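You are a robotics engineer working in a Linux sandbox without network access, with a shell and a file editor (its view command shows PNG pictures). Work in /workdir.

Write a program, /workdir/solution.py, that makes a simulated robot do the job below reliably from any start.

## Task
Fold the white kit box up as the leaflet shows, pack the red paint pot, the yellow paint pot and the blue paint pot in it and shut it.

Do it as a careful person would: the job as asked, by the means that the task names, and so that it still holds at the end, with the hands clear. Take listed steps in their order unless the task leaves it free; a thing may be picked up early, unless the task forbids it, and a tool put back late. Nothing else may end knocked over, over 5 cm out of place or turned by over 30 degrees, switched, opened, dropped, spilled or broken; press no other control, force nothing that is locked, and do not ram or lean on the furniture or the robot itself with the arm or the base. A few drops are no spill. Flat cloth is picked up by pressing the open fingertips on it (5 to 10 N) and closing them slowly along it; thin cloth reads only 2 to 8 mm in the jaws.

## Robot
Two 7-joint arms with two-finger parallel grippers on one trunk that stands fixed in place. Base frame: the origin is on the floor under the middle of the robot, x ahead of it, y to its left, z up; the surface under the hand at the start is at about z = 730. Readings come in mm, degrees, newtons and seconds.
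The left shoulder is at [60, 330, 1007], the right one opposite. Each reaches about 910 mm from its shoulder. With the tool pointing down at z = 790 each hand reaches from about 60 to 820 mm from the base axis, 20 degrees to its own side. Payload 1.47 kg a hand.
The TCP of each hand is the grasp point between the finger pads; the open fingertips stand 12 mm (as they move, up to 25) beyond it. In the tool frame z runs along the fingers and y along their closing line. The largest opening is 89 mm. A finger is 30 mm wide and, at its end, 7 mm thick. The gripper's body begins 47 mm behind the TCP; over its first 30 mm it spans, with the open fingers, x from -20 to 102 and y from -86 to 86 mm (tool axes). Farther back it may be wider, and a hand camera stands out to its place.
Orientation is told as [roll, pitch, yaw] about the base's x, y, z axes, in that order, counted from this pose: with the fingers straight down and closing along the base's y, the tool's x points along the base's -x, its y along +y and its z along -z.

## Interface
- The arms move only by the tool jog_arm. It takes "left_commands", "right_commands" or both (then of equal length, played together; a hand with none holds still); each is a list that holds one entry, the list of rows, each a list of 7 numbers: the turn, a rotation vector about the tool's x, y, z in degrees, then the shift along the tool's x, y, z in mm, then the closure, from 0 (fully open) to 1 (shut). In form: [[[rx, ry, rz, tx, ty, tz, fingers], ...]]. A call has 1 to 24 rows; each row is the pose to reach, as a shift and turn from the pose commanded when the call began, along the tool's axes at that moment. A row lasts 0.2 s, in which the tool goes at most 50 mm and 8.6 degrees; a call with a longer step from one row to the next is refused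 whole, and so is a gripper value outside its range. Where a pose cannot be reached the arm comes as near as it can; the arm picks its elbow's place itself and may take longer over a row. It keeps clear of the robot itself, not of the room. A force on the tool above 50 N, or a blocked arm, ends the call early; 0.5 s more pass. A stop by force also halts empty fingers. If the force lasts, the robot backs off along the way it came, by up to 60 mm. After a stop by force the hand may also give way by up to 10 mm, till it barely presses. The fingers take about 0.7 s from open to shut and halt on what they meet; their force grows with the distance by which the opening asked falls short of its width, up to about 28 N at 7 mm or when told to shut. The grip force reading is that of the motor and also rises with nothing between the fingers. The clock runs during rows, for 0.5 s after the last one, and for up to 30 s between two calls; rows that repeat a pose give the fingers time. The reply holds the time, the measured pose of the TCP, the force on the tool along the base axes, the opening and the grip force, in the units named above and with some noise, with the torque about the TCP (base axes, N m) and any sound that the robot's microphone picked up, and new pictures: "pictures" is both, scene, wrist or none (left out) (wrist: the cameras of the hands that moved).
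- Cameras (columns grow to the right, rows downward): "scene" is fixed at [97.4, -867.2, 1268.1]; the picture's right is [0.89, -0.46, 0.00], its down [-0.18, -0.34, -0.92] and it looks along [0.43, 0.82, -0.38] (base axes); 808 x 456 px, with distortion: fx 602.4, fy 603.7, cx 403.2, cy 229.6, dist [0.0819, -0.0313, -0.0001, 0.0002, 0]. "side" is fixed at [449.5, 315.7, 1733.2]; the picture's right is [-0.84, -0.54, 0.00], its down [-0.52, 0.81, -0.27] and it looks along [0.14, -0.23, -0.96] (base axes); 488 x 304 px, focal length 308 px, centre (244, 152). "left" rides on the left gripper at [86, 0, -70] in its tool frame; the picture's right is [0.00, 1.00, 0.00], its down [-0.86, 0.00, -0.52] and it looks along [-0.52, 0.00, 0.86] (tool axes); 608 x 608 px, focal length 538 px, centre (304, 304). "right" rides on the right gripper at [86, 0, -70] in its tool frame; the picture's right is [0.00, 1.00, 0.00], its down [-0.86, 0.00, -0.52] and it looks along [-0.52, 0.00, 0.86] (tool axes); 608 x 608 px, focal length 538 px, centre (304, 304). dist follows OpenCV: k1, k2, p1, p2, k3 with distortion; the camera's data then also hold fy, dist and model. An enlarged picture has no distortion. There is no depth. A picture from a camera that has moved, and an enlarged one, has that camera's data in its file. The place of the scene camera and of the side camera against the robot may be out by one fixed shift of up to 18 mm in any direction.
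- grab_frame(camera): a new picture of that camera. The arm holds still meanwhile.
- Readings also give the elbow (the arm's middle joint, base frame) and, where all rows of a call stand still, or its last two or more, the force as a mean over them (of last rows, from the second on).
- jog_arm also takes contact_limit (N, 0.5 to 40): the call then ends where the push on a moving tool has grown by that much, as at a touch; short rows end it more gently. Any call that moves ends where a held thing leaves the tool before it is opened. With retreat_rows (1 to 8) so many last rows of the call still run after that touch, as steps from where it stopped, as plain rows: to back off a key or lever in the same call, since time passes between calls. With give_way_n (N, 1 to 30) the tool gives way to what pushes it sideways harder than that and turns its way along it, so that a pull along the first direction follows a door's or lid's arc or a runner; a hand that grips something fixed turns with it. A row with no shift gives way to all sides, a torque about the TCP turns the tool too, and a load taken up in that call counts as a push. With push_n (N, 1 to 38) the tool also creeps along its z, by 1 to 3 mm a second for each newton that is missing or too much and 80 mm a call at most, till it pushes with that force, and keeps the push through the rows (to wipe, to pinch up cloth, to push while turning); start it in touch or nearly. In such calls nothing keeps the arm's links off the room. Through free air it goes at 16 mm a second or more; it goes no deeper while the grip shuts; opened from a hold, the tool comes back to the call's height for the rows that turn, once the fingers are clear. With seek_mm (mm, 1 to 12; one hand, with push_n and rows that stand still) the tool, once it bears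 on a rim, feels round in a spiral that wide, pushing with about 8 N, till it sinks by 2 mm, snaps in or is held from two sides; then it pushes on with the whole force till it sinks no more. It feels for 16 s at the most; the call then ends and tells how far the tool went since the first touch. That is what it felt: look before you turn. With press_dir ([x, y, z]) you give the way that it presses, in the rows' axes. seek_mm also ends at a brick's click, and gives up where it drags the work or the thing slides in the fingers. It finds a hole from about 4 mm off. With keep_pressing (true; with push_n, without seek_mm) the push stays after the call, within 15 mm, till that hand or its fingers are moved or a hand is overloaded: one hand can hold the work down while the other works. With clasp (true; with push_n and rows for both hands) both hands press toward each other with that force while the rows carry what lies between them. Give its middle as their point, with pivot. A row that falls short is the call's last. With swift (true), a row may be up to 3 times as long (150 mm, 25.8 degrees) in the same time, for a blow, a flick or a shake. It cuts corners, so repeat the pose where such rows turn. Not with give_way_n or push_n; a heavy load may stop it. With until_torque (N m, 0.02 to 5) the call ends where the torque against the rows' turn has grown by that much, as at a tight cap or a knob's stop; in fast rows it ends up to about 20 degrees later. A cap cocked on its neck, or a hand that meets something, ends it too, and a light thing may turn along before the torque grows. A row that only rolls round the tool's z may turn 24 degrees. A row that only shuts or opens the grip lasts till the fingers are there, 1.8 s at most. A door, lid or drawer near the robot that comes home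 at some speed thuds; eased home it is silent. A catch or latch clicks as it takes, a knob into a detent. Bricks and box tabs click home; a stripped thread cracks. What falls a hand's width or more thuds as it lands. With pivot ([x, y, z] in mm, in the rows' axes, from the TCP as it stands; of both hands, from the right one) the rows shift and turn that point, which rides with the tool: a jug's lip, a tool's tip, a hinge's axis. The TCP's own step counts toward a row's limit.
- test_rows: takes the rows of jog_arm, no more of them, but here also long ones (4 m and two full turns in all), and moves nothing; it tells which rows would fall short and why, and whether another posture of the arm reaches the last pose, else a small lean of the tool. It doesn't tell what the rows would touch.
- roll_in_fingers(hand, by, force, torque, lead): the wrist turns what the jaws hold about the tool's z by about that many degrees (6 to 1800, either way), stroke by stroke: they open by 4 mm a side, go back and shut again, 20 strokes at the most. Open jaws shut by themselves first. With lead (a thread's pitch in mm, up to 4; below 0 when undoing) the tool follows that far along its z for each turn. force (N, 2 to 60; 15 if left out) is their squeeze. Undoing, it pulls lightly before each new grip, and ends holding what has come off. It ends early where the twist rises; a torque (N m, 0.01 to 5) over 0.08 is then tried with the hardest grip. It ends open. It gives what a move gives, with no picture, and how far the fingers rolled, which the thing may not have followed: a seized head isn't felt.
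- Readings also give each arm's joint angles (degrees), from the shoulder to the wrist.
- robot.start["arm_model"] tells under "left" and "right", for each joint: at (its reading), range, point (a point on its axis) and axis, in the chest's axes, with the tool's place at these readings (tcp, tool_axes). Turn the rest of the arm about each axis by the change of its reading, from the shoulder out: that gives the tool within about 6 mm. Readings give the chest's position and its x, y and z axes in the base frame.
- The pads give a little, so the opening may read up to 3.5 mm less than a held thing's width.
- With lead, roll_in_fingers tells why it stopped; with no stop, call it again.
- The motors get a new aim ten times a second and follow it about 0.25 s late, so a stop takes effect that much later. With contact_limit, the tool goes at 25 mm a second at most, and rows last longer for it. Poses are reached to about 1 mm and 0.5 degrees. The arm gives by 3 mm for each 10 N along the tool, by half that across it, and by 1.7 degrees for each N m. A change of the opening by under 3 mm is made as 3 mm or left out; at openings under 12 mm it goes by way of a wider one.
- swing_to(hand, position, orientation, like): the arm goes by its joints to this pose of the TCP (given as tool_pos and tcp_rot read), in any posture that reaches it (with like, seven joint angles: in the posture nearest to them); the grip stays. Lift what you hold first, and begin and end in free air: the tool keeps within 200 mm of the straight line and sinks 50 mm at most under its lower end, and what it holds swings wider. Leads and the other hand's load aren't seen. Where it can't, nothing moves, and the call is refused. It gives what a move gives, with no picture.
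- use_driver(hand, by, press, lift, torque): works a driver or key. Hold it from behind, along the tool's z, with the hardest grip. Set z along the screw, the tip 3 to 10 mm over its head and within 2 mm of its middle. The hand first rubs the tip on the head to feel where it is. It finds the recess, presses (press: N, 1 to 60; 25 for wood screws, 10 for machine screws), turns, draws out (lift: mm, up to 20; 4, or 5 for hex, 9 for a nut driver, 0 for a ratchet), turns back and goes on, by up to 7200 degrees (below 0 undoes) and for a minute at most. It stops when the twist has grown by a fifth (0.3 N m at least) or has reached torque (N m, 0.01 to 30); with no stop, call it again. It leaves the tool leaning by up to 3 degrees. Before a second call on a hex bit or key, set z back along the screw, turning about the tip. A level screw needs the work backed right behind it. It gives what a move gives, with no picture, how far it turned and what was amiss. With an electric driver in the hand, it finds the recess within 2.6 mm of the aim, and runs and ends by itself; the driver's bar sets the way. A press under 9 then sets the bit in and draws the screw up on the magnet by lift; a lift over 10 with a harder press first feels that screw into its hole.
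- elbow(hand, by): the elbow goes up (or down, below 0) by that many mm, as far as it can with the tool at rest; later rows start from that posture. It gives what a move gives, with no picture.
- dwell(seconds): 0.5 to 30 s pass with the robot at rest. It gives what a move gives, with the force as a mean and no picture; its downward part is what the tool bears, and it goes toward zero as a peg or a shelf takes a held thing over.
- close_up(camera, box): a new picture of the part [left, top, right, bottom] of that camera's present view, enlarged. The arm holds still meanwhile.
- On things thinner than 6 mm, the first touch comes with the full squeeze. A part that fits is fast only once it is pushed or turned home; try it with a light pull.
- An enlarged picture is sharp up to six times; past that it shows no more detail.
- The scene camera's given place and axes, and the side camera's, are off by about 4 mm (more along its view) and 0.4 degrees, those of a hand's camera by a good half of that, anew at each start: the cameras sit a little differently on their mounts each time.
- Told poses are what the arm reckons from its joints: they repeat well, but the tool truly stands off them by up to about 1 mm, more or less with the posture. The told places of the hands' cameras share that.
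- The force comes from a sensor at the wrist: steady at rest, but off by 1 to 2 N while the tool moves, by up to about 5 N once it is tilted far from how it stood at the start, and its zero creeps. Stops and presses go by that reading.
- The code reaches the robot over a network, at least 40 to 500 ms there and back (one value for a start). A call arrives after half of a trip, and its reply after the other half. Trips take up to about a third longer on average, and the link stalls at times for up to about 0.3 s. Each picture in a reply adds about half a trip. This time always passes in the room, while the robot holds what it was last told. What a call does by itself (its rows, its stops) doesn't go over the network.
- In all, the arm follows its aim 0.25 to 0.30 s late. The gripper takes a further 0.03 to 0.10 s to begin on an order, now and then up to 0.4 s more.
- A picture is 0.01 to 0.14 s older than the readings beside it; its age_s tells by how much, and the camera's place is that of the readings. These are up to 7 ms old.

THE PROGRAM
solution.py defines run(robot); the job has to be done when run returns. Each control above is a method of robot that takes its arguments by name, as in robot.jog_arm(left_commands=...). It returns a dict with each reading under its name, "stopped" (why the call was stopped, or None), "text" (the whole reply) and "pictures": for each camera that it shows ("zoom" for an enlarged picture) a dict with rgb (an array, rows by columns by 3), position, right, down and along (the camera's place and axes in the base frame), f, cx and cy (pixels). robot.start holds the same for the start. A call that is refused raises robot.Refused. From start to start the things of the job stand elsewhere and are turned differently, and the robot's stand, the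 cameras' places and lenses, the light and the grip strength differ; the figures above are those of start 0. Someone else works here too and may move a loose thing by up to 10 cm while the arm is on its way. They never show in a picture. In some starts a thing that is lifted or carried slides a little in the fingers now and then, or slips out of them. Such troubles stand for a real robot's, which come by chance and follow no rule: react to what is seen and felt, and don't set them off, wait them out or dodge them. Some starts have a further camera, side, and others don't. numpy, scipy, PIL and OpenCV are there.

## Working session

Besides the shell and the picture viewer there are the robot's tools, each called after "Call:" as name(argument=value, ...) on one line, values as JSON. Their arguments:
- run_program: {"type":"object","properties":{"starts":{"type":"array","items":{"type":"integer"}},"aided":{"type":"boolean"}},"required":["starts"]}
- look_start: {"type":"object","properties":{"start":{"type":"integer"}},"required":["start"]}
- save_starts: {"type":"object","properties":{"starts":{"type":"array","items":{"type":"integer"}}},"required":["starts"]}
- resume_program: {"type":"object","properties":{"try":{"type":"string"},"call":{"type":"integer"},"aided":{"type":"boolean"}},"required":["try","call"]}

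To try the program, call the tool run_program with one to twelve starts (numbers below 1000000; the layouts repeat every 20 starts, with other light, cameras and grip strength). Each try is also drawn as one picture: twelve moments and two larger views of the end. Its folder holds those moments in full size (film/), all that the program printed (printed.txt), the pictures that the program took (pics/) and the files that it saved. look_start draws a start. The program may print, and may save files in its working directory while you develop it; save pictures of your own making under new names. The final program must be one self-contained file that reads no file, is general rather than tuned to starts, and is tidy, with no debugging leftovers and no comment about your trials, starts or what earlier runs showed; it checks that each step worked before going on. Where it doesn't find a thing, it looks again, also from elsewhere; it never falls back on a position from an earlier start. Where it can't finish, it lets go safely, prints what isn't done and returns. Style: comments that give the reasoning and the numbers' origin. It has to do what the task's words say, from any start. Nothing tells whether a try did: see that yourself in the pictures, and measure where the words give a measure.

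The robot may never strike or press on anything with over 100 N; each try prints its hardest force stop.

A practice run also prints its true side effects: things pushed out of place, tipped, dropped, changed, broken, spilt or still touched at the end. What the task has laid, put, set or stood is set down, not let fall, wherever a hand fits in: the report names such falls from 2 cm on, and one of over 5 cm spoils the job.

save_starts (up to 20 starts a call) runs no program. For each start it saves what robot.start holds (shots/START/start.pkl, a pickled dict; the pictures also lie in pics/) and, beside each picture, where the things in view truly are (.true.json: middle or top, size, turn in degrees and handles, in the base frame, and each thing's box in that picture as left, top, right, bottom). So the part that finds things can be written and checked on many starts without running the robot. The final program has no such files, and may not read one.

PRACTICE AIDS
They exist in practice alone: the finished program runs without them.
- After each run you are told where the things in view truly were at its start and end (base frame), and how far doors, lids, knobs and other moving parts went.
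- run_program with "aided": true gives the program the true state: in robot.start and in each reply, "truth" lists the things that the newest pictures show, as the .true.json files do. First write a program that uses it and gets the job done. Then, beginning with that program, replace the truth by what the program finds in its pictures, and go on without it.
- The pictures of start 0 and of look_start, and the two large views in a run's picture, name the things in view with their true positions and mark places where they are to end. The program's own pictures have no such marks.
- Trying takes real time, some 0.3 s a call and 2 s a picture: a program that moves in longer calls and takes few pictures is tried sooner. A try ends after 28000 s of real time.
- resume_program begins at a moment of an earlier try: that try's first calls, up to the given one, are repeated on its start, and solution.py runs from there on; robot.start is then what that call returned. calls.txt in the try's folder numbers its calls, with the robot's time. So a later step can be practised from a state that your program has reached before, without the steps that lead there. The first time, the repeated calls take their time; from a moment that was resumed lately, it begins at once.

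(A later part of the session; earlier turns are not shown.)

```bash
cd /workdir && cat dev/p3_steps.py
```

```text
# ------------------------------------------------------------------------- looking, holding, sliding

class Job:
    """The robot and what it knows of the table."""

    def __init__(self, robot):
        self.robot, self.reply = robot, robot.start
        self.hands = {name: Hand(self, name) for name in ("left", "right")}
        self.box = self.table = None
        self.pots = {}

    def call(self, control, **arguments):
        try:
            self.reply = getattr(self.robot, control)(**arguments)
        except self.robot.Refused as refusal:
            raise Trouble(f"{control} was refused: {refusal}") from refusal
        return self.reply

    def place(self, side):
        return Place(self, self.box.centre, self.box.yaw, side)


def overlook(job, side, spot=None):
    """A picture from high over one hand's half of the table; it covers 700 mm square."""
    place = Place(job, spot or (530.0, 300.0 if side > 0 else -180.0), 0.0, side)
    place.worker.face(place.origin, place.tool(90, SIGHT_SLANT), 620.0)
    return Picture(place.worker)


def watch(place, from_afar=False):
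    """The working hand looks at the box from its own side, clear of the other hand."""
    if from_afar:
        place.worker.face(place.point(0, 215), place.tool(90, 52), 430.0)
    else:
        place.worker.face(place.point(0, 92), place.tool(90, 35), 400.0)


def look(job, hand, bent=()):
    """Find the box anew, and the angles named in `bent`. Returns how far it has gone."""
    before = job.box
    job.box = fit_box([Picture(hand)], before, bent)
    return job.box.distance(before)


def approach(job, side, hover, from_afar=False):
    """Bring the holding hand to hover(place); the other sees that the box is still there then."""
    for _ in range(4):
        place = job.place(side)
        watch(place, from_afar)
        place.holder.travel(*hover(place))
        if look(job, place.worker) < 10.0:
            return job.place(side)
    raise Trouble("the box does not stay in its place")


def hold(job, side, u, v, newtons, against=(0, 0)):
    """Pin the card to the table at (u, v) with the shut fingers, leaning away from the other hand.

    The finger is also braced against a push that will come from that direction, which doubles
    what friction holds."""
    def hover(place):
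        # The 2 degrees keep the tip from landing dead flat, which jolts.
        axes = place.holder.lean_to_reach([place.point(u, v), place.point(u, v - 10, 90)], place.tool(180, -30, -2))
        return place.point(u, v - 10, 85), axes, 0.0

    place = approach(job, side, hover, from_afar=v > LID_V)
    hand = place.holder
    low = CARD + HALF_WIDE * abs(hand.axes[2, 0]) + HALF_THICK * abs(hand.axes[2, 1])
    if hand.go([(place.point(u, v, low + 4), hand.axes, 0.0)], touch=6.0):
        raise Trouble("something is in the holding hand's way")
    # An arm that is 40 mm from its aim counts as blocked.
    newtons = min(newtons, 29.0 / np.linalg.norm(hand.give() @ UP))
    hand.press(newtons * UP - 0.22 * newtons * (against[0] * place.u + against[1] * place.v))
    look(job, place.worker)
    return job.place(side)


def release(hand):
    hand.unpress()
    hand.shift(75.0 * UP)


def pinch(job, side, spot, tool, least):
    """The holding hand takes a standing wall between its pads; `least` is what that must read."""
    place = approach(job, side, lambda at: (at.point(*spot) + 65.0 * UP, at.tool(*tool), 32.0), from_afar=True)
    hand = place.holder
    hand.go([(place.point(*spot) + 45.0 * UP, place.tool(*tool), 32.0)])
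    if hand.go([(place.point(*spot), hand.axes, 32.0)], touch=5.0):
        raise Trouble("the fingers have landed on the wall")
    hand.grip(0.0)
    if not least < hand.read("width") < least + 9.0:
        raise Trouble("the fingers have missed the wall")
    return place


def pinch_front(job):
    """From the robot's side, which leaves the room over the box to the lid."""
    return pinch(job, job.box.side, (-15, -83, 31), (180, 0, -45), 5.0)


def unpinch(hand):
    hand.grip(30.0)
    hand.shift(65.0 * UP)


def way_to(box, centre):
    """The box's poses, 16 mm apart, on its way to stand square at that spot."""
    goal = box.moved(centre, 0.0)
    return [box.moved(box.centre + share * (goal.centre - box.centre), (1 - share) * box.yaw)
            for share in np.linspace(0.0, 1.0, int(box.distance(goal) / 16.0) + 2)]


def slide(job, take_hold, centre):
    """Slide the box over the table, by a wall, to stand square at that spot."""
    for _ in range(3):
        if job.box.distance(job.box.moved(centre, 0.0)) < 18.0:
            return
        place = take_hold(job)
        hand, way = place.holder, way_to(job.box, centre)
        turns = [turn(UP, box.yaw - job.box.yaw) for box in way]
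        hand.go([(np.append(box.centre, TABLE) + rotation @ (hand.aim() - place.origin), rotation @ hand.axes, 0.0)
                 for box, rotation in zip(way, turns)])
        job.box = way[-1]
        unpinch(hand)
        watch(job.place(place.side), from_afar=True)
        look(job, place.worker)
    raise Trouble("the box does not follow the hand")


def stations(job):
    """Where the box is to stand for its walls, and where for its lid.

    Along x: with its base just on the table, no nearer than the elbows can fold (430), and with
    200 mm free behind it for a hand. Along y: so that an upright hand, which reaches 690 mm,
    gets behind the far side and the far wing, and the other hand across to hold the card."""
    x = max(job.table.edge + 115.0, min(430.0, job.table.back - 200.0))
    aside = np.sqrt(max(690.0 ** 2 - (x + 105.0) ** 2, 100.0 ** 2))
    return (x, 190.0), (x, 30.0 if job.box.side > 0 else min(190.0, aside - 62.0))


# ----------------------------------------------------------------------------------------- folding

class Edge:
    """The shut fingers, narrow side first, at the cut edge of a flap that lies on the table.

    `a` counts from the crease out to the fingers' leading face. Only this side bites on the edge:
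    the pads and the fingers' backs slope, and ride up over it."""

    def __init__(self, hand, crease, out, length, axes):
        self.hand, self.crease, self.out, self.length = hand, crease, out, length
        self.across = np.cross(UP, out)
        self.axes = turn(self.across, -1.2) @ turn(out, 1.2) @ axes        # a corner leads, never a face
        self.floor, self.free = 0.0, hand.force()

    def at(self, a, z, bias=0.0):
        return self.crease + self.out * (a + HALF_WIDE) + UP * z + bias, self.axes, 0.0

    def where(self):
        tip = self.hand.tip() - self.crease
        return tip @ self.out - HALF_WIDE, tip[2]

    def push(self):
        return (self.hand.force() - self.free) @ self.out

    def feel_floor(self):
        """The card is 2.7 mm thick and the arm true to 1 mm, so the height is taken by touch."""
        hand, a = self.hand, self.length - 2 * HALF_WIDE - 8.0
        hand.travel(*self.at(a, 90))
        hand.go([self.at(a, 30), self.at(a, 8)], 20, settle=1)
        self.free = hand.force()
        hand.go([self.at(a, 0.5)], 4, settle=1)
        self.floor = self.where()[1] - CARD
        hand.go([self.at(a, 8), self.at(self.length + 8, 8)], 20)

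    def load(self, edge, z, newtons):
        """Go down beside the edge and push on it. Returns where it is and how far the arm yields."""
        hand = self.hand
        hand.go([self.at(edge + 8, z)], 4.0, settle=1)
        z -= max(0.0, self.where()[1] - z - 0.8)
        hand.go([self.at(edge + 8, z), self.at(edge - 1.5, z)], 4.0, settle=1)
        for _ in range(7):
            if self.push() > newtons - 1.8:
                return self.where()[0], hand.aim() - hand.tip()
            if self.push() < 2.0:
                hand.shift(-3.0 * self.out, settle=1)
            else:
                drag = (hand.force() - self.free) @ self.across * self.across
                hand.shift(-hand.give() @ (1.1 * (newtons - self.push()) * self.out - drag), 3.0, settle=1)
        raise Trouble("the fingers do not find the card's edge")

    def prise(self, aside):
        """Lift a short flap to 50 degrees. Returns how far its crease is from where it was seen.

        An unbroken crease resists with 5 N at the edge, and friction there is about 0.45: with
        15 N of push the edge rides up on the fingertip. It slips off near 20 degrees, but then
        stays far enough up for the finger's side to bear on it."""
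        hand, length, edge, crease = self.hand, self.length, self.length, self.crease
        for newtons in (15.0, 17.0, 19.0):
            self.crease = crease
            edge, bias = self.load(edge, self.floor - 0.6, newtons)
            give = hand.give()
            hand.go([self.at(edge - length * (1 - cos(t)), self.floor + length * sin(t),
                             bias - give @ (newtons * (cos(t) - 1) * self.out + (newtons * sin(t) - min(0.26 * t, 5.0)) * UP))
                     for t in np.linspace(0, 34, 8)[1:]])
            hand.go([self.at(edge + 8, 0.4 * length), self.at(edge + 8, 5, aside)], 10)
            self.crease = crease + aside
            edge, bias = self.load(edge - 1, self.floor + 1, newtons - 7)
            offset = edge - length * cos(9.6)
            hand.go([self.at(offset + length * cos(t), self.floor + 1 + length * (sin(t) - sin(6)), bias)
                     for t in np.linspace(6, 50, 9)[1:]], settle=1)
            if self.push() > 2.0:
                return offset
            hand.go([self.at(edge + 9, self.where()[1] + 3), self.at(edge + 9, 4)], 15)
        raise Trouble("the flap slips off the fingers")

    def sweep(self, offset, start, angle, seconds):
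        """Carry a raised flap on to that angle, let the crease relax there, and leave it."""
        radius, give = 0.79 * self.length, self.hand.give()

        def on(t):
            bias = -3.5 * give @ (sin(t) * self.out - cos(t) * UP)      # a broken crease resists with 3.5 N
            if t < 90:      # the finger's side bears on the edge; from upright on, its tip on the face
                return self.at(offset + self.length * cos(t) + CARD / 2 * sin(t),
                               min(radius, self.length * sin(t) - 7), bias)
            return self.at(offset + radius * cos(t) + CARD / 2 * sin(t), radius * sin(t) + CARD / 2 * (1 - cos(t)), bias)

        self.hand.go([on(t) for t in np.linspace(start, angle, 12)], settle=1)
        self.hand.job.call("dwell", seconds=seconds)
        self.hand.go([on(t) for t in np.linspace(angle, 70, 6)[1:]] + [self.at(offset + 0.6 * self.length, 95)], 25)


# name: where the card is held, where the crease is worked, how far the fingers step along it once
# the flap is up (away from the holder, or toward the middle), the way the flap points, its length,
# the tool's yaw (camera over the card, save where the holder is), the angle to bend it to, the
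# seconds to keep it there, and the least angle at which it has to stay.
# The sides can go no farther, since their ears then meet the card; they stay at 84. The wings stay
# at 95 and so slip into the box. The flap stays at 55: the lid has no catch, and only a flap that
# springs against the front wall keeps it down.
FLAPS = {
    "near side": ((10, -55), (-SIDE_U, 5), 35, (-1, 0), 53.0, 180, 146, 8.0, 76),
    "far side": ((-30, -55), (SIDE_U, 5), 35, (1, 0), 53.0, 0, 146, 8.0, 76),
    "flap": ((0, 195), (0, FLAP_V), 0, (0, 1), 45.7, 270, 100, 0.5, 44),
    "far wing": ((-35, 195), (WING_U, 268), -12, (1, 0), 44.6, 0, 166, 3.0, 88),
    "near wing": ((35, 195), (-WING_U, 268), -12, (-1, 0), 44.6, 180, 166, 3.0, 88),
}


def fold_flap(job, name):
    """Stand up a side, a wing or the lid's flap."""
    held, crease, aside, out, length, yaw, angle, seconds, least = FLAPS[name]
    on_lid = held[1] > LID_V
    side = job.box.side if on_lid else 1        # the box stands on the left hand's side
    place = hold(job, side, *held, 33.0, out)
    for _ in range(3):
        edge = Edge(place.worker, place.point(*crease), out[0] * place.u + out[1] * place.v, length, place.tool(yaw))
        start = job.box.angles[name]
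        if start < 35.0:
            edge.feel_floor()
            edge.sweep(edge.prise(aside * place.v), 60.0, angle, seconds)
        elif start < least:
            edge.crease = edge.crease + aside * place.v
            place.worker.travel(*edge.at(length * cos(start) + 12, 90))
            place.worker.go([edge.at(length * cos(start) + 12, length * sin(start) - 14)], 20)
            edge.sweep(0.0, start, angle + 3.0, seconds + 2.0)
        watch(place, on_lid)
        look(job, place.worker, [name])
        if job.box.angles[name] >= least:
            return release(place.holder)
        place = job.place(side)
    raise Trouble(f"the {name} stays at {job.box.angles[name]:.0f} degrees")


def fingertip(axes):
    """The corners of the shut fingers' lowest 20 mm, from their tip."""
    sections = ((HALF_WIDE, HALF_THICK, 0), (HALF_WIDE, HALF_THICK, 20), (8, 12.5, 8.5), (8, 12.5, 20))
    return np.array([(x * wide, y * thick, -up) for wide, thick, up in sections for x in (1, -1) for y in (1, -1)]) @ axes.T


def sweep_ear(place, sign, seconds):
    """Swing an ear round, with the fingers 38 mm from its crease, until it lies against its side."""
    hand = place.worker
    axes = hand.lean_to_reach([place.point(sign * 135, 125, 30), place.point(sign * 75, 40, 30)], place.tool(25))

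    def on(t, clear=0.0):
        along, normal = place.axes @ [-sign * sin(t), cos(t), 0], place.axes @ [sign * cos(t), sin(t), 0]
        spot = place.point(sign * 99.5, EAR_V, 30) + 38.0 * along       # the side leans out by 3 mm up there
        return spot + normal * (CARD / 2 + clear - (fingertip(axes) @ normal).min()), axes, 0.0

    first = on(-5, 14.0)
    hand.travel(first[0] + 60.0 * UP, axes, 0.0)
    hand.go([first])
    hand.go([on(t, -1.0) for t in np.linspace(0, 172, 18)], 25)
    hand.job.call("dwell", seconds=seconds)
    back = [on(t) for t in np.linspace(172, 80, 6)[1:]]
    hand.go(back + [(back[-1][0] + 60.0 * UP, axes, 0.0)], 25)


def fold_ears(job, end):
    """Fold in the two ears at the "back" or "front"; they stay at 90 to 95 degrees."""
    side = job.box.side if end == "back" else -job.box.side
    ears = {f"{which} {end} ear": sign for which, sign in SIGNS.items()}
    place = hold(job, side, 0, -50, 18.0)
    for _ in range(3):
        for name, sign in ears.items():
            if job.box.angles[name] < 70.0:
                sweep_ear(place, sign, 0.5 if end == "back" else 3.0)
        watch(place)
        look(job, place.worker, [*ears, "near side", "far side"])
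        if min(job.box.angles[name] for name in ears) >= 70.0:
            return release(place.holder)
        place = job.place(side)
    raise Trouble(f"a {end} ear does not stay in")


def square_sides(job, place):
    """Folding the ears pushes the sides out, and their creases let them stay so: push them back."""
    hand = place.worker
< truncated lines 318-433 >
...s hidden."""
    found = {}
    for side, spot in ((-1, None), (-1, (640.0, -260.0)), (-1, (500.0, 30.0)), (1, None)):
        if spot:
            overlook(job, 1)
        found.update(overlook(job, side, spot).pots())
        if all(colour in found for colour in colours):
            return job.pots.update(found)
    raise Trouble("a paint pot is not to be seen")


def pot_tool(hand, spot):
    """Camera toward the shoulder: a lean for reach is then about the closing line, and the pads
    stay upright on the pot."""
    out = spot - hand.shoulder
    yaw = hand.side * max(hand.side * np.degrees(np.arctan2(out[1], out[0])) + 12.0, -10.0)
    return hand.lean_to_reach([spot + 10.0 * UP, spot + 100.0 * UP], turn(UP, yaw) @ DOWN_POSE)


def pot_grip(spot, axes):
    return spot + UP * (POT_GRIP + HALF_WIDE * abs(axes[2, 0]) + POT_RADIUS * abs(axes[2, 1]))


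def holds_pot(hand):
    return 2 * POT_RADIUS - 7.0 < hand.read("width") < 2 * POT_RADIUS + 5.0 and hand.width < 2 * POT_RADIUS - 7.0


def pick_pot(job, hand, colour):
    """Grip a pot, having seen from right above it that it is still there."""
    for _ in range(4):
        pot = job.pots[colour]
        hand.travel(pot + 95.0 * UP, pot_tool(hand, pot), OPENING)
        seen = Picture(hand).pots()
        if colour not in seen:
            find_pots(job, [colour])
            continue
        job.pots[colour] = seen[colour]
        if np.linalg.norm(seen[colour] - pot) < 12.0:
            break
    else:
        raise Trouble(f"the {colour} pot does not stay in its place")
    grip = pot_grip(job.pots[colour] + CARD * UP, hand.axes)
    hand.go([(grip + 55.0 * UP, hand.axes, 66.0)], 15)
    if hand.go([(grip, hand.axes, 66.0)], touch=5.0):
        raise Trouble(f"the fingers have met something over the {colour} pot")
    hand.grip(30.0)
    if not holds_pot(hand):
        raise Trouble(f"the fingers have missed the {colour} pot")


def set_down(hand, spot):
    """Lower the pot until it stands, since it may have slid in the fingers, and only then let go."""
    grip = pot_grip(spot, hand.axes)
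    hand.go([(grip + (hand.aim() - grip)[2] * UP, hand.axes, hand.width)])
    if not holds_pot(hand):
        raise Trouble("the pot has slipped from the fingers")
    if hand.go([(grip - 5.0 * UP, hand.axes, hand.width)], touch=4.0) and hand.tip()[2] > grip[2] + 22.0:
        raise Trouble("something is under the pot")
    hand.go([(hand.tip() + 0.5 * UP, hand.axes, hand.width)])
    hand.grip(58.0)
    hand.shift(85.0 * UP)
    hand.grip(OPENING)


def pot_hand(job, colour):
    return job.hands["right" if job.pots[colour][1] < 280.0 else "left"]


def work_area(job):
    """On the plan: where the blank and the low parts of the hands have still to pass."""
    box, (for_walls, for_lid) = job.box, stations(job)

    def strip(at, half, v, to_v):
        return cells(at.points([(half, v), (half, to_v), (-half, to_v), (-half, v)]))

    outlines = []
    if box.angles["front wall"] < 80.0:
        outlines += [cells(slab.reshape(-1, 3)) for at in way_to(box, for_walls) for slab in at.slabs()]
        box = box.moved(for_walls, 0.0)
        outlines += [strip(box, 150, -160, 160), strip(box, 90, -300, 0)]       # the roll-over's knuckles
    for at in way_to(box, for_lid):
        outlines += [strip(at, 110, -110, 350), strip(at, 140, 140, 300)]
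    outlines += [strip(at, 180, 240, 290), strip(at, 20, 300, 390)]             # the fingers round the lid
    return fill(PLAN.shape[:2], outlines)


def clear_way(job):
    """Set aside the pots that stand in the way of the folding."""
    for _ in range(7):
        overlook(job, 1)
        find_pots(job)
        from_work = clearance(1 - work_area(job))
        in_way = [colour for colour, pot in job.pots.items()
                  if from_work[tuple(np.round(cells(pot)[::-1]).astype(int))] < POT_RADIUS + 10.0]
        if not in_way:
            return
        colour = in_way[0]
        hand = pot_hand(job, colour)
        # The nearest spot within easy reach that has room for the fingers all round.
        room = np.minimum(from_work, clearance(job.table.bare))
        for other in set(POTS) - {colour}:
            room = np.minimum(room, np.linalg.norm(PLAN - job.pots[other], axis=2) - POT_RADIUS - 10.0)
        reach = np.linalg.norm((PLAN - hand.shoulder)[..., :2], axis=2)
        cost = (np.linalg.norm(PLAN - job.pots[colour], axis=2) + 50.0 * np.maximum(55.0 - room, 0.0)
                + 5.0 * np.maximum(reach - 680.0, 0.0) + 5.0 * np.maximum(300.0 - reach, 0.0))
        spot = PLAN[np.unravel_index(cost.argmin(), cost.shape)]
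        pick_pot(job, hand, colour)
        hand.shift((POT_HIGH + 10.0) * UP, 20)
        axes = pot_tool(hand, spot)
        hand.go([(pot_grip(spot, axes) + (POT_HIGH + 10.0) * UP, axes, hand.width)])
        set_down(hand, spot)
    raise Trouble("there is no room for the pots")


def in_box(job, pot):
    """Whether a pot stands where the wings (5 mm in from the sides) and the flap will miss it."""
    u, v, _ = job.place(job.box.side).axes.T @ (pot - np.append(job.box.centre, TABLE))
    return abs(u) < 60.0 and -38.0 < v < 52.0


def pack(job, colour):
    """Set a pot into the box and see it stand there."""
    hand = pot_hand(job, colour)
    watch(job.place(-hand.side), from_afar=True)
    pick_pot(job, hand, colour)
    over = WALL_HIGH + 20.0                     # the front wall is 58 mm high, and a pot may slide
    hand.shift(over * UP, 20)

    def hover(_):
        spot = job.box.points([POT_SPOTS[colour]])[0] + CARD * UP
        axes = hand.lean_to_reach([spot, spot + 100.0 * UP], turn(UP, job.box.yaw) @ DOWN_POSE)
        return pot_grip(spot, axes) + over * UP, axes, hand.width

    approach(job, -hand.side, hover, from_afar=True)
    set_down(hand, job.box.points([POT_SPOTS[colour]])[0] + CARD * UP)
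    seen = Picture(hand).pots()
    job.pots.update(seen)
    if colour not in seen or not in_box(job, seen[colour]):
        raise Trouble(f"the {colour} pot does not stand in the box")


# ----------------------------------------------------------------------------------------- the lid

def on_lid(wall, lid, r, flap=0.0, s=0.0):
    """(v, z) of a point on the outside of the lid, r from its crease, or s on along its flap,
    and the outward normal there; wall, lid and flap are the three creases' angles."""
    point = np.array([WALL_V, CARD / 2])
    for length, t in ((WALL_HIGH, wall), (r, wall + lid), (s, wall + lid + flap)):
        point = point + length * np.array([cos(t), sin(t)])
    normal = np.array([sin(t), -cos(t)])
    return point + CARD / 2 * normal, normal


def upper_finger(place, point, normal, lean, width, bias=0.0):
    """The pose at which the upper finger of a hand that leans along v touches that point."""
    up = np.array([-np.sign(lean) * cos(lean), abs(sin(lean))])
    pad = point if up @ normal > 0 else point - HALF_THICK * up
    return place.point(0, *(pad - up * width / 2)) + bias, place.tool(180, lean, -2), width


def raise_lid(job):
    """Break the lid's two creases, so that it stays off the table and a hand can get under it.

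    One hand tips the box by its front wall, the other slips under the lid and carries it over."""
    place = pinch_front(job)
    hand, holder = place.worker, place.holder
    wedge, level = place.tool(180, 37, -2), (holder.aim(), holder.axes, 0.0)
    hand.travel(place.point(0, 365, 100), wedge, 0.0)
    hand.go([(place.point(0, 365, 10), wedge, 0.0)])
    pivot, tip = place.point(0, -WALL_V - CARD / 2), turn(place.u, 9.0 * place.side)
    holder.go([(pivot + tip @ (level[0] - pivot), tip @ level[1], 0.0)], 2, settle=1)
    hand.go([(place.point(0, 305, 10), wedge, 0.0), (place.point(0, 285, 35), wedge, 0.0)], 20)
    holder.go([level], 2, settle=1)

    def under(wall, lid):
        return upper_finger(place, *on_lid(wall, lid, 143.0), 37, 0.0)

    hand.go([under(wall, 0) for wall in range(20, 91, 10)] + [under(90, lid) for lid in (10, 20, 30, 36)], 20, settle=1)
    hand.go([under(90, 20)] + [under(wall, 0) for wall in (90, 75, 60, 45, 30)] + [(place.point(0, 310, 110), wedge, 0.0)])
    hand.go([(place.point(0, 370, 130), wedge, 0.0)])
    unpinch(holder)
    job.box = job.box.bent({"back wall": 37.0, "lid": 12.0})
    watch(place, from_afar=True)
    look(job, hand, ["back wall", "lid"])
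    if job.box.angles["back wall"] + job.box.angles["lid"] < 30.0:
        raise Trouble("the lid has not come up")


def shut_lid(job):
    """One hand brings the lid over; the other backs the front wall and tucks the flap in."""
    side = job.box.side
    if job.box.angles["back wall"] + job.box.angles["lid"] < 30.0:
        raise_lid(job)

    def before_wall(at, v, z):
        return upper_finger(at, np.array([v, z]), np.array([-1.0, 0.0]), -52, 40.0)

    place = approach(job, side, lambda at: before_wall(at, -125, 130), from_afar=True)
    hand, tucker = place.worker, place.holder
    backing = before_wall(place, -88.5, 46)
    tucker.go([before_wall(place, -120, 46), backing], 25)

    # Open by 62 mm, the upper finger carries the lid while the lower one backs the back wall.
    def astride(wall, lid, r, lean=31.0, newtons=0.0):
        return upper_finger(place, *on_lid(wall, lid, r), lean, 62.0, -newtons * hand.give() @ UP)

    def bearing(lid, newtons):
        run = on_lid(90, lid, 57.0)[0] - [88.3, 47.0]       # from the lower finger on the back wall
        return astride(90, lid, 57.0, np.degrees(np.arctan2(run[1], -run[0])), newtons)

    def tuck(lid, flap, s, newtons):
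        point, normal = on_lid(90, lid, LID_LONG, flap, s)
        return upper_finger(place, point, normal, -52, 40.0, -newtons * tucker.give() @ place.axes @ [0, *normal])

    first = astride(25, 10, 130)
    hand.travel(first[0] + 70.0 * place.v + 30.0 * UP, first[1], 62.0)
    hand.go([first] + [astride(wall, 15, 130) for wall in (35, 50, 60, 70, 80, 90)]
            + [astride(90, lid, r) for lid, r in ((25, 125), (35, 115), (45, 95), (53, 75), (60, 60), (66, 57))], 15, settle=1)
    # Bent to 110 degrees, the flap's edge clears the double wall; its push then draws the lid down.
    tucker.go([before_wall(place, -125, 50), before_wall(place, -130, 110), tuck(66, 45, 32, 0)], 20, settle=1)
    for part in (((66, 58, 32, 0), (66, 70, 32, 2)), ((66, 80, 31, 3.5), (67, 90, 30, 5)),
                 ((68, 100, 29, 5.5), (69, 110, 28, 6)), ((73, 110, 28, 6), (76, 110, 28, 6), (77.5, 109, 27.5, 6))):
        tucker.go([tuck(*point) for point in part], 6, settle=1)
    hand.go([bearing(72, 3.0), bearing(79, 3.0)], 5, settle=1)
    tucker.shift(-20.0 * place.v, 5, settle=1)
    tucker.go([before_wall(place, -110, 46), backing], 12)
    hand.go([bearing(83, 4.0), bearing(87, 5.0), bearing(91, 6.0), bearing(92, 10.0)], 3, settle=1)
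    job.call("dwell", seconds=12.0)             # the lid's crease relaxes while it is held
    hand.shift(10.0 * UP + 3.0 * place.v, 3)
    hand.shift(60.0 * UP, 20)
    tucker.shift(-40.0 * place.v + 30.0 * UP)
    watch(job.place(-side), from_afar=True)
    watch(place, from_afar=True)
    job.box = job.box.bent({"back wall": 89.0, "lid": 92.0, "flap": 88.0})
    look(job, tucker, ["lid"])
    look(job, hand, ["lid"])
    if job.box.angles["back wall"] + job.box.angles["lid"] < 175.0:
        raise Trouble("the lid does not stay down")


# ----------------------------------------------------------------------------------------- the job

def raise_arms(job):
    """Start both arms from one posture, elbow up and the last joint mid-range."""
    for side in (1, -1):
        place = Place(job, (500.0, 330.0 if side > 0 else -200.0), 0.0, side)
        rotation = Rotation.from_matrix(place.tool(90, SIGHT_SLANT) @ DOWN_POSE).as_euler("xyz", degrees=True)
        job.call("swing_to", hand=place.worker.name, position=place.point(0, 0, 450).tolist(),
                 orientation=rotation.tolist(), like=[0.0, 0.0, 0.0, 90.0, 0.0, 80.0, -90.0])
        place.worker.sync()


def survey(job):
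    """Find the blank, the pots and the table's bounds, and learn how the cameras sit."""
    pictures = [overlook(job, 1), overlook(job, -1)]
    job.box = find_blank(pictures)
    calibrate(job, pictures)
    find_pots(job)
    job.table = TableTop(pictures, job.box, job.pots)


def calibrate(job, pictures):
    """A camera's error turns with the hand and the blank does not: two yaws tell them apart."""
    pictures = list(pictures)
    for side in (1, -1):
        place = job.place(side)
        watch(place)
        pictures.append(Picture(place.worker))
        place.worker.face(place.point(0, 92), place.tool(180, 12, -SIGHT_SLANT), 400.0)
        pictures.append(Picture(place.worker))
        overlook(job, side)
    job.box = fit_mounts(pictures, job.box)


def let_go(job):
    """Take all load off, set a held pot back where it was, and lift the hands clear."""
    for hand in job.hands.values():
        try:
            hand.unpress()
            if holds_pot(hand):
                hand.travel(hand.aim() + 30.0 * UP, hand.axes, hand.width)
                set_down(hand, min(job.pots.values(), key=lambda pot: np.linalg.norm(pot - hand.aim())))
            if hand.aim()[2] < TABLE + 85.0:
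                if hand.read("width") > hand.width + 1.0:
                    hand.grip(30.0)
                hand.shift(-70.0 * hand.axes[:, 2], 10)
        except Trouble as trouble:
            print(f"While letting go, {trouble}.")


def pinch_side(job):
    return pinch(job, -1, (-98, 0, 20), (270,), 0.5)


STEPS = [
    ("bring the arms up", raise_arms),
    ("find the things", survey),
    ("clear the way", clear_way),
    ("fold up the near side", lambda job: fold_flap(job, "near side")),
    ("draw the blank near", lambda job: slide(job, pinch_side, stations(job)[0])),
    ("fold up the far side", lambda job: fold_flap(job, "far side")),
    ("fold in the back ears", lambda job: fold_ears(job, "back")),
    ("fold in the front ears", lambda job: fold_ears(job, "front")),
    ("clear the way", clear_way),
    ("fold and lock the front wall", fold_front),
    ("bring the lid within reach", lambda job: slide(job, pinch_front, stations(job)[1])),
    ("fold up the lid's flap", lambda job: fold_flap(job, "flap")),
    ("fold up the far wing", lambda job: fold_flap(job, "far wing")),
    ("fold up the near wing", lambda job: fold_flap(job, "near wing")),
    *((f"pack the {colour} pot", lambda job, colour=colour: pack(job, colour)) for colour in POTS),
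    ("shut the lid", shut_lid),
]


def run(robot):
    job = Job(robot)
    for number, (what, step) in enumerate(STEPS):
        for _ in range(3):
            try:
                step(job)
                break
            except Trouble as trouble:
                print(f"Could not {what}: {trouble}.")
                let_go(job)
        else:
            print("Not done: " + ", ".join(what for what, _ in STEPS[number:]) + ".")
            return
    print("The box is folded, packed and shut.")
```

```bash
cd /workdir && sed -n 312,440p dev/p3_steps.py
```

```text
    raise Trouble(f"a {end} ear does not stay in")


def square_sides(job, place):
    """Folding the ears pushes the sides out, and their creases let them stay so: push them back."""
    hand = place.worker
    for which, sign in SIGNS.items():
        out = sign * place.u
        axes = hand.lean_to_reach([place.point(sign * 140, -20, 30)], place.tool(180))
        spot = place.point(sign * SIDE_U, 40, 38) - out * (fingertip(axes) @ out).min()
        hand.travel(spot + 30.0 * out + 55.0 * UP, axes, 0.0)
        hand.go([(spot + 30.0 * out, axes, 0.0)])
        hand.go([(spot, axes, 0.0)], 8, settle=1)
        hand.go([(spot + 15.0 * out, axes, 0.0), (spot + 15.0 * out + 55.0 * UP, axes, 0.0)], 25)
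    watch(place)
    look(job, hand, ["near side", "far side"])
    if min(job.box.angles["near side"], job.box.angles["far side"]) < 78.0:
        raise Trouble("a side stands too far out for the front wall")


def prise_front(place):
    """Lift the long front flap's edge some 20 mm. Returns the place of the front wall's crease.

    Pushed end on, the flap buckles at the wall top with the front wall still flat, so the edge
    is led round that crease, the push growing from 11 to 17 N as friction allows."""
    hand, length = place.worker, WALL_HIGH + WALL_TOP + INNER_WALL
    edge = Edge(hand, place.point(0, WALL_V), place.v, length, place.tool(90))
    edge.feel_floor()
    end, bias = edge.load(length, edge.floor - 0.6, 10.0)
    give, push = hand.give(), edge.push()

    def on(t, newtons):
        a = WALL_HIGH + WALL_TOP * cos(t / 2) + INNER_WALL * cos(t) + CARD / 2 * sin(t)
        z = WALL_TOP * sin(t / 2) + INNER_WALL * sin(t) + CARD / 2 * (1 - cos(t))
        slope = t - min(t / 3, 17.0)
        force = (newtons * cos(slope) - push) * edge.out + newtons * sin(slope) * UP
        return edge.at(end - length + a, edge.floor + z, bias - give @ force)

    hand.go([on(*point) for point in ((3, 11), (8, 13), (14, 15), (20, 16), (27, 17), (34, 17), (41, 17),
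                                      (48, 16), (55, 15), (62, 15))], 8, settle=1)
    lifted = edge.push() > 2.5
    hand.go([on(55, 6), edge.at(100, 42), edge.at(125, 42), edge.at(125, 60)], 12)
    if not lifted:
        raise Trouble("the front flap slips off the fingers")
    return edge.crease + edge.out * (end - length + 0.8) + UP * edge.floor


# The way of the inner fingertip: out from the front wall's crease, up, the tool's lean, the opening.
# The leaning fingers go under the flap and raise it. Then they open astride the wall: the outer one
# keeps it upright while the inner one draws the inner wall over and down, and they shut on both.
ROLL_OVER = ((106, 6, 37, 0), (92, 16, 37, 0), (78, 32, 37, 0), (62, 50, 37, 0), (42, 66, 37, 0), (20, 78, 37, 0),
             (0, 84, 37, 0), (-18, 84, 37, 20), (-32, 76, 37, 40), (-40, 66, 37, 55), (-43, 56, 37, 56),
             (-43, 47, 30, 51), (-39, 38, 21, 44), (-33, 30, 12, 36), (-26, 26, 4, 28), (-18, 26, 0, 20))


def roll_over(place, crease):
    hand = place.worker

    def pose(a, z, lean, width):
        return (crease + place.v * (a + width / 2 * cos(lean)) + UP * (z - width / 2 * sin(lean)),
                place.tool(180, lean), width)

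    hand.go([pose(128, 60, 37, 0), pose(128, 6, 37, 0)], 20, settle=1)
    free = hand.force()
    hand.go([pose(*point) for point in ROLL_OVER[:2]], 10)
    if np.linalg.norm(hand.force() - free) > 9.0:
        hand.go([pose(128, 16, 37, 0)], 10)
        raise Trouble("the fingers have not got under the front flap")
    for part in (ROLL_OVER[2:9], ROLL_OVER[9:]):
        hand.go([pose(*point) for point in part], 10, settle=1)


def press_tabs_home(place, middle):
    """Press the wall top down, with the wall between the fingers, until both tabs click.

    Leaning 45 degrees along the wall brings the edge of the palm onto its middle. The pads stick,
    so after one full squeeze they only guide the wall."""
    hand, axes = place.worker, place.tool(180, 0, -45)
    hand.go([(middle + 30.0 * UP, place.tool(180, 0, -20), 20.0), (middle + 28.0 * UP, axes, 20.0)], 10, settle=1)
    hand.grip(0.0)
    hand.grip(7.0)
    hand.go([(middle + 20.0 * UP, axes, 7.0)], 4, settle=1)
    free, clicks = hand.force() - 5.0 * UP, 0
    hand.unloaded = hand.aim()
    for newtons in (13.0, 20.0, 25.0, 29.0, 32.0, 35.0, 37.0):      # the tabs take about 27 N
        hand.shift(-hand.give() @ (newtons * UP - (hand.force() - free)), 4, settle=2)
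        clicks += hand.job.reply["text"].count("click")
        if clicks >= 2:
            break
    spot, hand.unloaded = hand.unloaded, None
    hand.go([(spot + 3.0 * UP, axes, 7.0)], 5, settle=1)
    unpinch(hand)
    return clicks >= 2


def fold_front(job):
    """Raise the front wall, roll its inner wall over the ears and click the tabs into their slots."""
    side, walls = -job.box.side, ["front wall", "wall top", "inner wall"]
    place = hold(job, side, 0, -50, 30.0, (0, 0.6))
    square_sides(job, place)
    place = job.place(side)
    crease = prise_front(place) if job.box.angles["front wall"] < 20.0 else place.point(0, WALL_V)
    crease = crease + 35.0 * place.u            # so that the leaning palm comes to the wall's middle
    roll_over(place, crease)
    clicked = press_tabs_home(place, crease - 3.5 * place.v)
    watch(place)
    job.box = job.box.bent({"front wall": 90.0, "wall top": 82.0, "inner wall": 98.0})
    look(job, place.worker, [walls[0], "near side", "far side"])
    if not clicked or job.box.angles["front wall"] < 80.0:
        raise Trouble("the front wall's tabs have not clicked home")
    release(place.holder)


# ---------------------------------------------------------------------------------------- the pots

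# In the box, clear of each other, of the fingers, and of where the wings and the flap come down.
POT_SPOTS = {"red": (47, 28), "yellow": (-47, 28), "blue": (0, -22)}
POT_GRIP = 6.0                                  # the fingertips' height over a pot's bottom


def find_pots(job, colours=POTS):
    """Look over the table for these pots, from other spots too if one is hidden."""
    found = {}
    for side, spot in ((-1, None), (-1, (640.0, -260.0)), (-1, (500.0, 30.0)), (1, None)):
        if spot:
            overlook(job, 1)
        found.update(overlook(job, side, spot).pots())
        if all(colour in found for colour in colours):
            return job.pots.update(found)
```

```bash
cd /workdir && cat dev/h.py dev/opts.py dev/build.sh dev/sum.sh dev/off.py; nproc; free -g
```

```text
# ======================= test harness (not part of the program) =======================
import sys as _sys, pickle as _pk, os as _os, time as _time
np.set_printoptions(suppress=True,precision=1,linewidth=200)
_log=open('log.txt','w'); _views=open('views.pkl','wb'); _S=dict(calls=0,truth={},job=None,fresh=set())
def log(*a): print(*[round(float(x),1) if isinstance(x,float) else x for x in a],file=_log,flush=True)
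def _who():
    f=_sys._getframe(2); out=[]
    while f and len(out)<2:
        n=f.f_code.co_name
        if n not in('shift','grip','travel','_go','<lambda>','run','face'): out.append(n)
        f=f.f_back
    return '<'.join(out)
class _Robot:
    def __init__(s,r): s._r=r; s.start=dict(r.start); s.Refused=r.Refused
    def __getattr__(s,k):
        def f(**a):
            r=getattr(s._r,k)(**a); _S['calls']+=1; _S['last']=r
            if r.get('truth'): _S['truth'].update({t['name']:t for t in r['truth']}); _S['fresh']={t['name'] for t in r['truth']}
            if k not in('grab_frame','close_up'):
                for l in r['text'].split('\n'):
                    h=l.split(':')[0]
                    if not (h in ('time','chest position','chest axes') or h.startswith(('left_','right_')) or 'joints allow' in h or 'as much as was asked' in l or 'of its own' in l): log('  NOTE',l[:260])
            return r
        return f
_SPH=np.array([(0,0,10,16),(0,0,-20,20),(0,25,-42,26),(0,-25,-42,26),(0,15,-72,38),(0,-15,-72,38),(-10,0,-105,48),(0,0,-150,48),(0,0,-200,50),(0,0,-247,55),(95,0,-80,30),(70,0,-110,16),(48,0,-130,16)],float)
_go0=Hand.go
def _go(s,way,step=30.0,settle=0,touch=None):
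    o=[h for h in s.job.hands.values() if h is not s][0]; op,oa=o.measured(); Q=op+_SPH[:,:3]@oa.T
    best=min((np.linalg.norm((p+_SPH[:,:3]@a.T)[:,None]-Q[None],axis=2)-_SPH[:,3][:,None]-_SPH[:,3][None]).min() for p,a,w in s.spread(way,step))
    try: return _go0(s,way,step,settle,touch)
    finally:
        b=s.job.box; t=s.tip()-TABLE*UP
        if b is not None: P=s.job.place(b.side); t=P.axes.T@(s.tip()-P.origin)
        log(f" {_S['calls']} {s.name[0]} {_who()}",t,'F',s.force(),'w',float(s.read('width')),'q',s.read('joint angles').round().astype(int)[[3,5,6]],f'CLOSE {best:.0f}' if best<20 else '')
Hand.go=_go
_SHORT={'near side':'NS','far side':'FS','near back ear':'NBE','far back ear':'FBE','near front ear':'NFE','far front ear':'FFE','front wall':'FW','wall top':'WT','inner wall':'IW','back wall':'BW','lid':'LID','near wing':'NW','far wing':'FWG','flap':'LF'}
def _show(b): return f"({b.centre[0]:.1f},{b.centre[1]:.1f},{b.yaw:.1f}) "+' '.join(f'{v}={b.angles[k]:.0f}' for k,v in _SHORT.items() if abs(b.angles[k])>0.6)
def _true_box(before=None):
    T=_S['truth']
    if 'white kit box' not in T: return None
    b=T['white kit box']; yaw=b['yaw']; side=1 if abs(yaw)<90 else -1; yaw=(yaw+90)%180-90
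    A=dict(before.angles) if before else dict.fromkeys(PANELS,0.0)
    for k in _SHORT:
        n=k.replace('near','left' if side>0 else 'right').replace('far','right' if side>0 else 'left').replace('wing','lid wing').replace('flap','lid flap')
        if 'white kit box '+n in _S['fresh']: A[k]=float(T['white kit box '+n]['now'])
    P=[T['white kit box '+k].get('pivot') for k in('front wall','back wall','lid') if 'white kit box '+k in _S['fresh'] and (k!='lid' or abs(A['back wall'])<1)]
    if len(P)>1:
        d=(np.array(P[-1])-P[0])*side; y2=np.degrees(np.arctan2(-d[0],d[1]))
        if np.hypot(*d[:2])>150: yaw=float(np.clip(y2,yaw-0.5,yaw+0.5))
    return Box(b['centre'][:2],yaw,side,A)
_pic0=Picture.__init__
def _pic(s,hand):
    _pic0(s,hand); job=hand.job; d=dict(_S['last']['pictures'][hand.name]); d['rgb']=cv2.imencode('.png',np.asarray(d['rgb']))[1]
    t=_true_box(job.box); b=job.box; f=_sys._getframe(1)
    pack_=lambda b:None if b is None else (b.centre,b.yaw,b.side,b.angles)
    _pk.dump(dict(call=_S['calls'],hand=hand.name,who=_who(),data=d,reply={k:v for k,v in job.reply.items() if k not in('pictures','truth')},width={n:h.width for n,h in job.hands.items()},true=pack_(t),prior=pack_(b),bent=list(f.f_locals.get('bent',())),mount=hand.mount.copy(),pots={c:_S['truth'][c+' paint pot']['centre'] for c in POTS if c+' paint pot' in _S['fresh']},step=_S.get('step')),_views); _views.flush()
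Picture.__init__=_pic
_look0=look
def look(job,hand,bent=()):
    t0=_time.process_time()
    try: return _look0(job,hand,bent)
    finally:
        t=_true_box(job.box); log('LOOK',_S['calls'],_show(job.box),f'{_time.process_time()-t0:.1f}s')
        if t and not USE_TRUTH: log('TRUE',_S['calls'],_show(t))
def _wrap(n,what,step):
    def f(job):
        _S['step']=what; log('STEP',n,what,'call',_S['calls'],'t',job.reply['time'])
        try: return step(job)
        except Trouble as e: log('TROUBLE',e); raise
    return f
exec(open('/workdir/dev/opts.py').read())
if USE_TRUTH:
    fit_box=lambda pictures,box,bent=(): _true_box(box)
    find_blank=lambda pictures:_true_box()
    fit_mounts=lambda pictures,box:_true_box()
STEPS=[(w,_wrap(n,w,s)) for n,(w,s) in enumerate(STEPS)]
_run0=run
def run(robot):
    r=_Robot(robot)
    base=_pk.load(open('/workdir/shots/0/start.pkl','rb'))
    for k in('arm_model','chest position'): r.start.setdefault(k,base[k])
    job=Job(r); first=0
    if RESUME:
        old,first=RESUME; st=_pk.load(open(f'/workdir/runs/{old}/state{first}.pkl','rb'))
        job.box=Box(*st['box']); job.pots=st['pots']; job.table=TableTop.__new__(TableTop); job.table.__dict__.update(st['table']); _S['calls']=st['calls']
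        for n,h in job.hands.items(): h.__dict__.update(st['hands'][n])
        job.reply=st['reply']
    for n,(what,step) in list(enumerate(STEPS))[first:LAST+1]:
        if job.table: _pk.dump(dict(box=(job.box.centre,job.box.yaw,job.box.side,job.box.angles),pots=job.pots,table=job.table.__dict__,calls=_S['calls'],reply={k:v for k,v in job.reply.items() if k not in('pictures','truth')},hands={k:{a:v for a,v in h.__dict__.items() if a!='job'} for k,h in job.hands.items()}),open(f'state{n}.pkl','wb'))
        for k in range(TRIES):
            try: step(job); break
            except Trouble as e:
                print(f'Could not {what}: {e}.')
                if TRIES>1: let_go(job)
        else:
            log('FAILED',what); return
        if n==1: log('TABLE',job.table.edge,job.table.back,stations(job),job.pots,[h.mount for h in job.hands.values()])
    log('DONE t',job.reply['time'])
USE_TRUTH=True; RESUME=None; LAST=99; TRIES=1
#!/bin/bash
# build.sh [final]
cd /workdir
if [ "$1" = final ]; then cat dev/p1_arms.py dev/p2_sight.py dev/p2b_fit.py dev/p3_steps.py > solution.py; else cat dev/p1_arms.py dev/p2_sight.py dev/p2b_fit.py dev/p3_steps.py dev/h.py > solution.py; fi
python3 -m pyflakes solution.py 2>/dev/null | head; python3 -c "import ast;ast.parse(open('solution.py').read())"
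#!/bin/bash
# sum.sh run-number [tail lines on failure]: one block per start
for d in /workdir/runs/$1_start*; do echo "== $(basename $d)"; grep -E "TROUBLE|FAILED|DONE|NOTE|CLOSE|TABLE" $d/log.txt | cut -c1-${3:-150} | tail -${4:-12}; if ! grep -q DONE $d/log.txt; then tail -${2:-8} $d/log.txt | cut -c1-150; else grep -E "LOOK|TRUE" $d/log.txt | tail -2; fi; done; date +%H:%M
import pickle,numpy as np,cv2,types
np.set_printoptions(suppress=True,precision=1,linewidth=200)
exec(''.join(open(f'/workdir/dev/{p}.py').read() for p in ('p1_arms','p2_sight','p2b_fit','p3_steps')))
BASE=pickle.load(open('/workdir/shots/0/start.pkl','rb'))
def views(run):
    f=open(f'/workdir/runs/{run}/views.pkl','rb'); out=[]
    while True:
        try: v=pickle.load(f)
        except EOFError: return out
        out+=v if isinstance(v,list) else [v]
def picture(v,job=None):
    d=dict(v.get('data') or v['pic'])
    if d['rgb'].ndim<3: d['rgb']=cv2.imdecode(d['rgb'],1)
    robot=types.SimpleNamespace(start={**v['reply'],'arm_model':BASE['arm_model'],'chest position':BASE['chest position']},grab_frame=lambda camera:{'pictures':{camera:d}})
    if job is None: job=Job(robot)
    job.robot,job.reply=robot,robot.start
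    return Picture(job.hands[v['hand']])
def save(tiles,cols,name='/workdir/dev/v.png'):
    tiles=list(tiles)+[np.zeros_like(tiles[0])]*(-len(tiles)%cols)
    cv2.imwrite(name,np.vstack([np.hstack(tiles[i:i+cols]) for i in range(0,len(tiles),cols)])[...,::-1])
2
               total        used        free      shared  buff/cache   available
Mem:               3           0           3           0           0           3
Swap:              0           0           0
```

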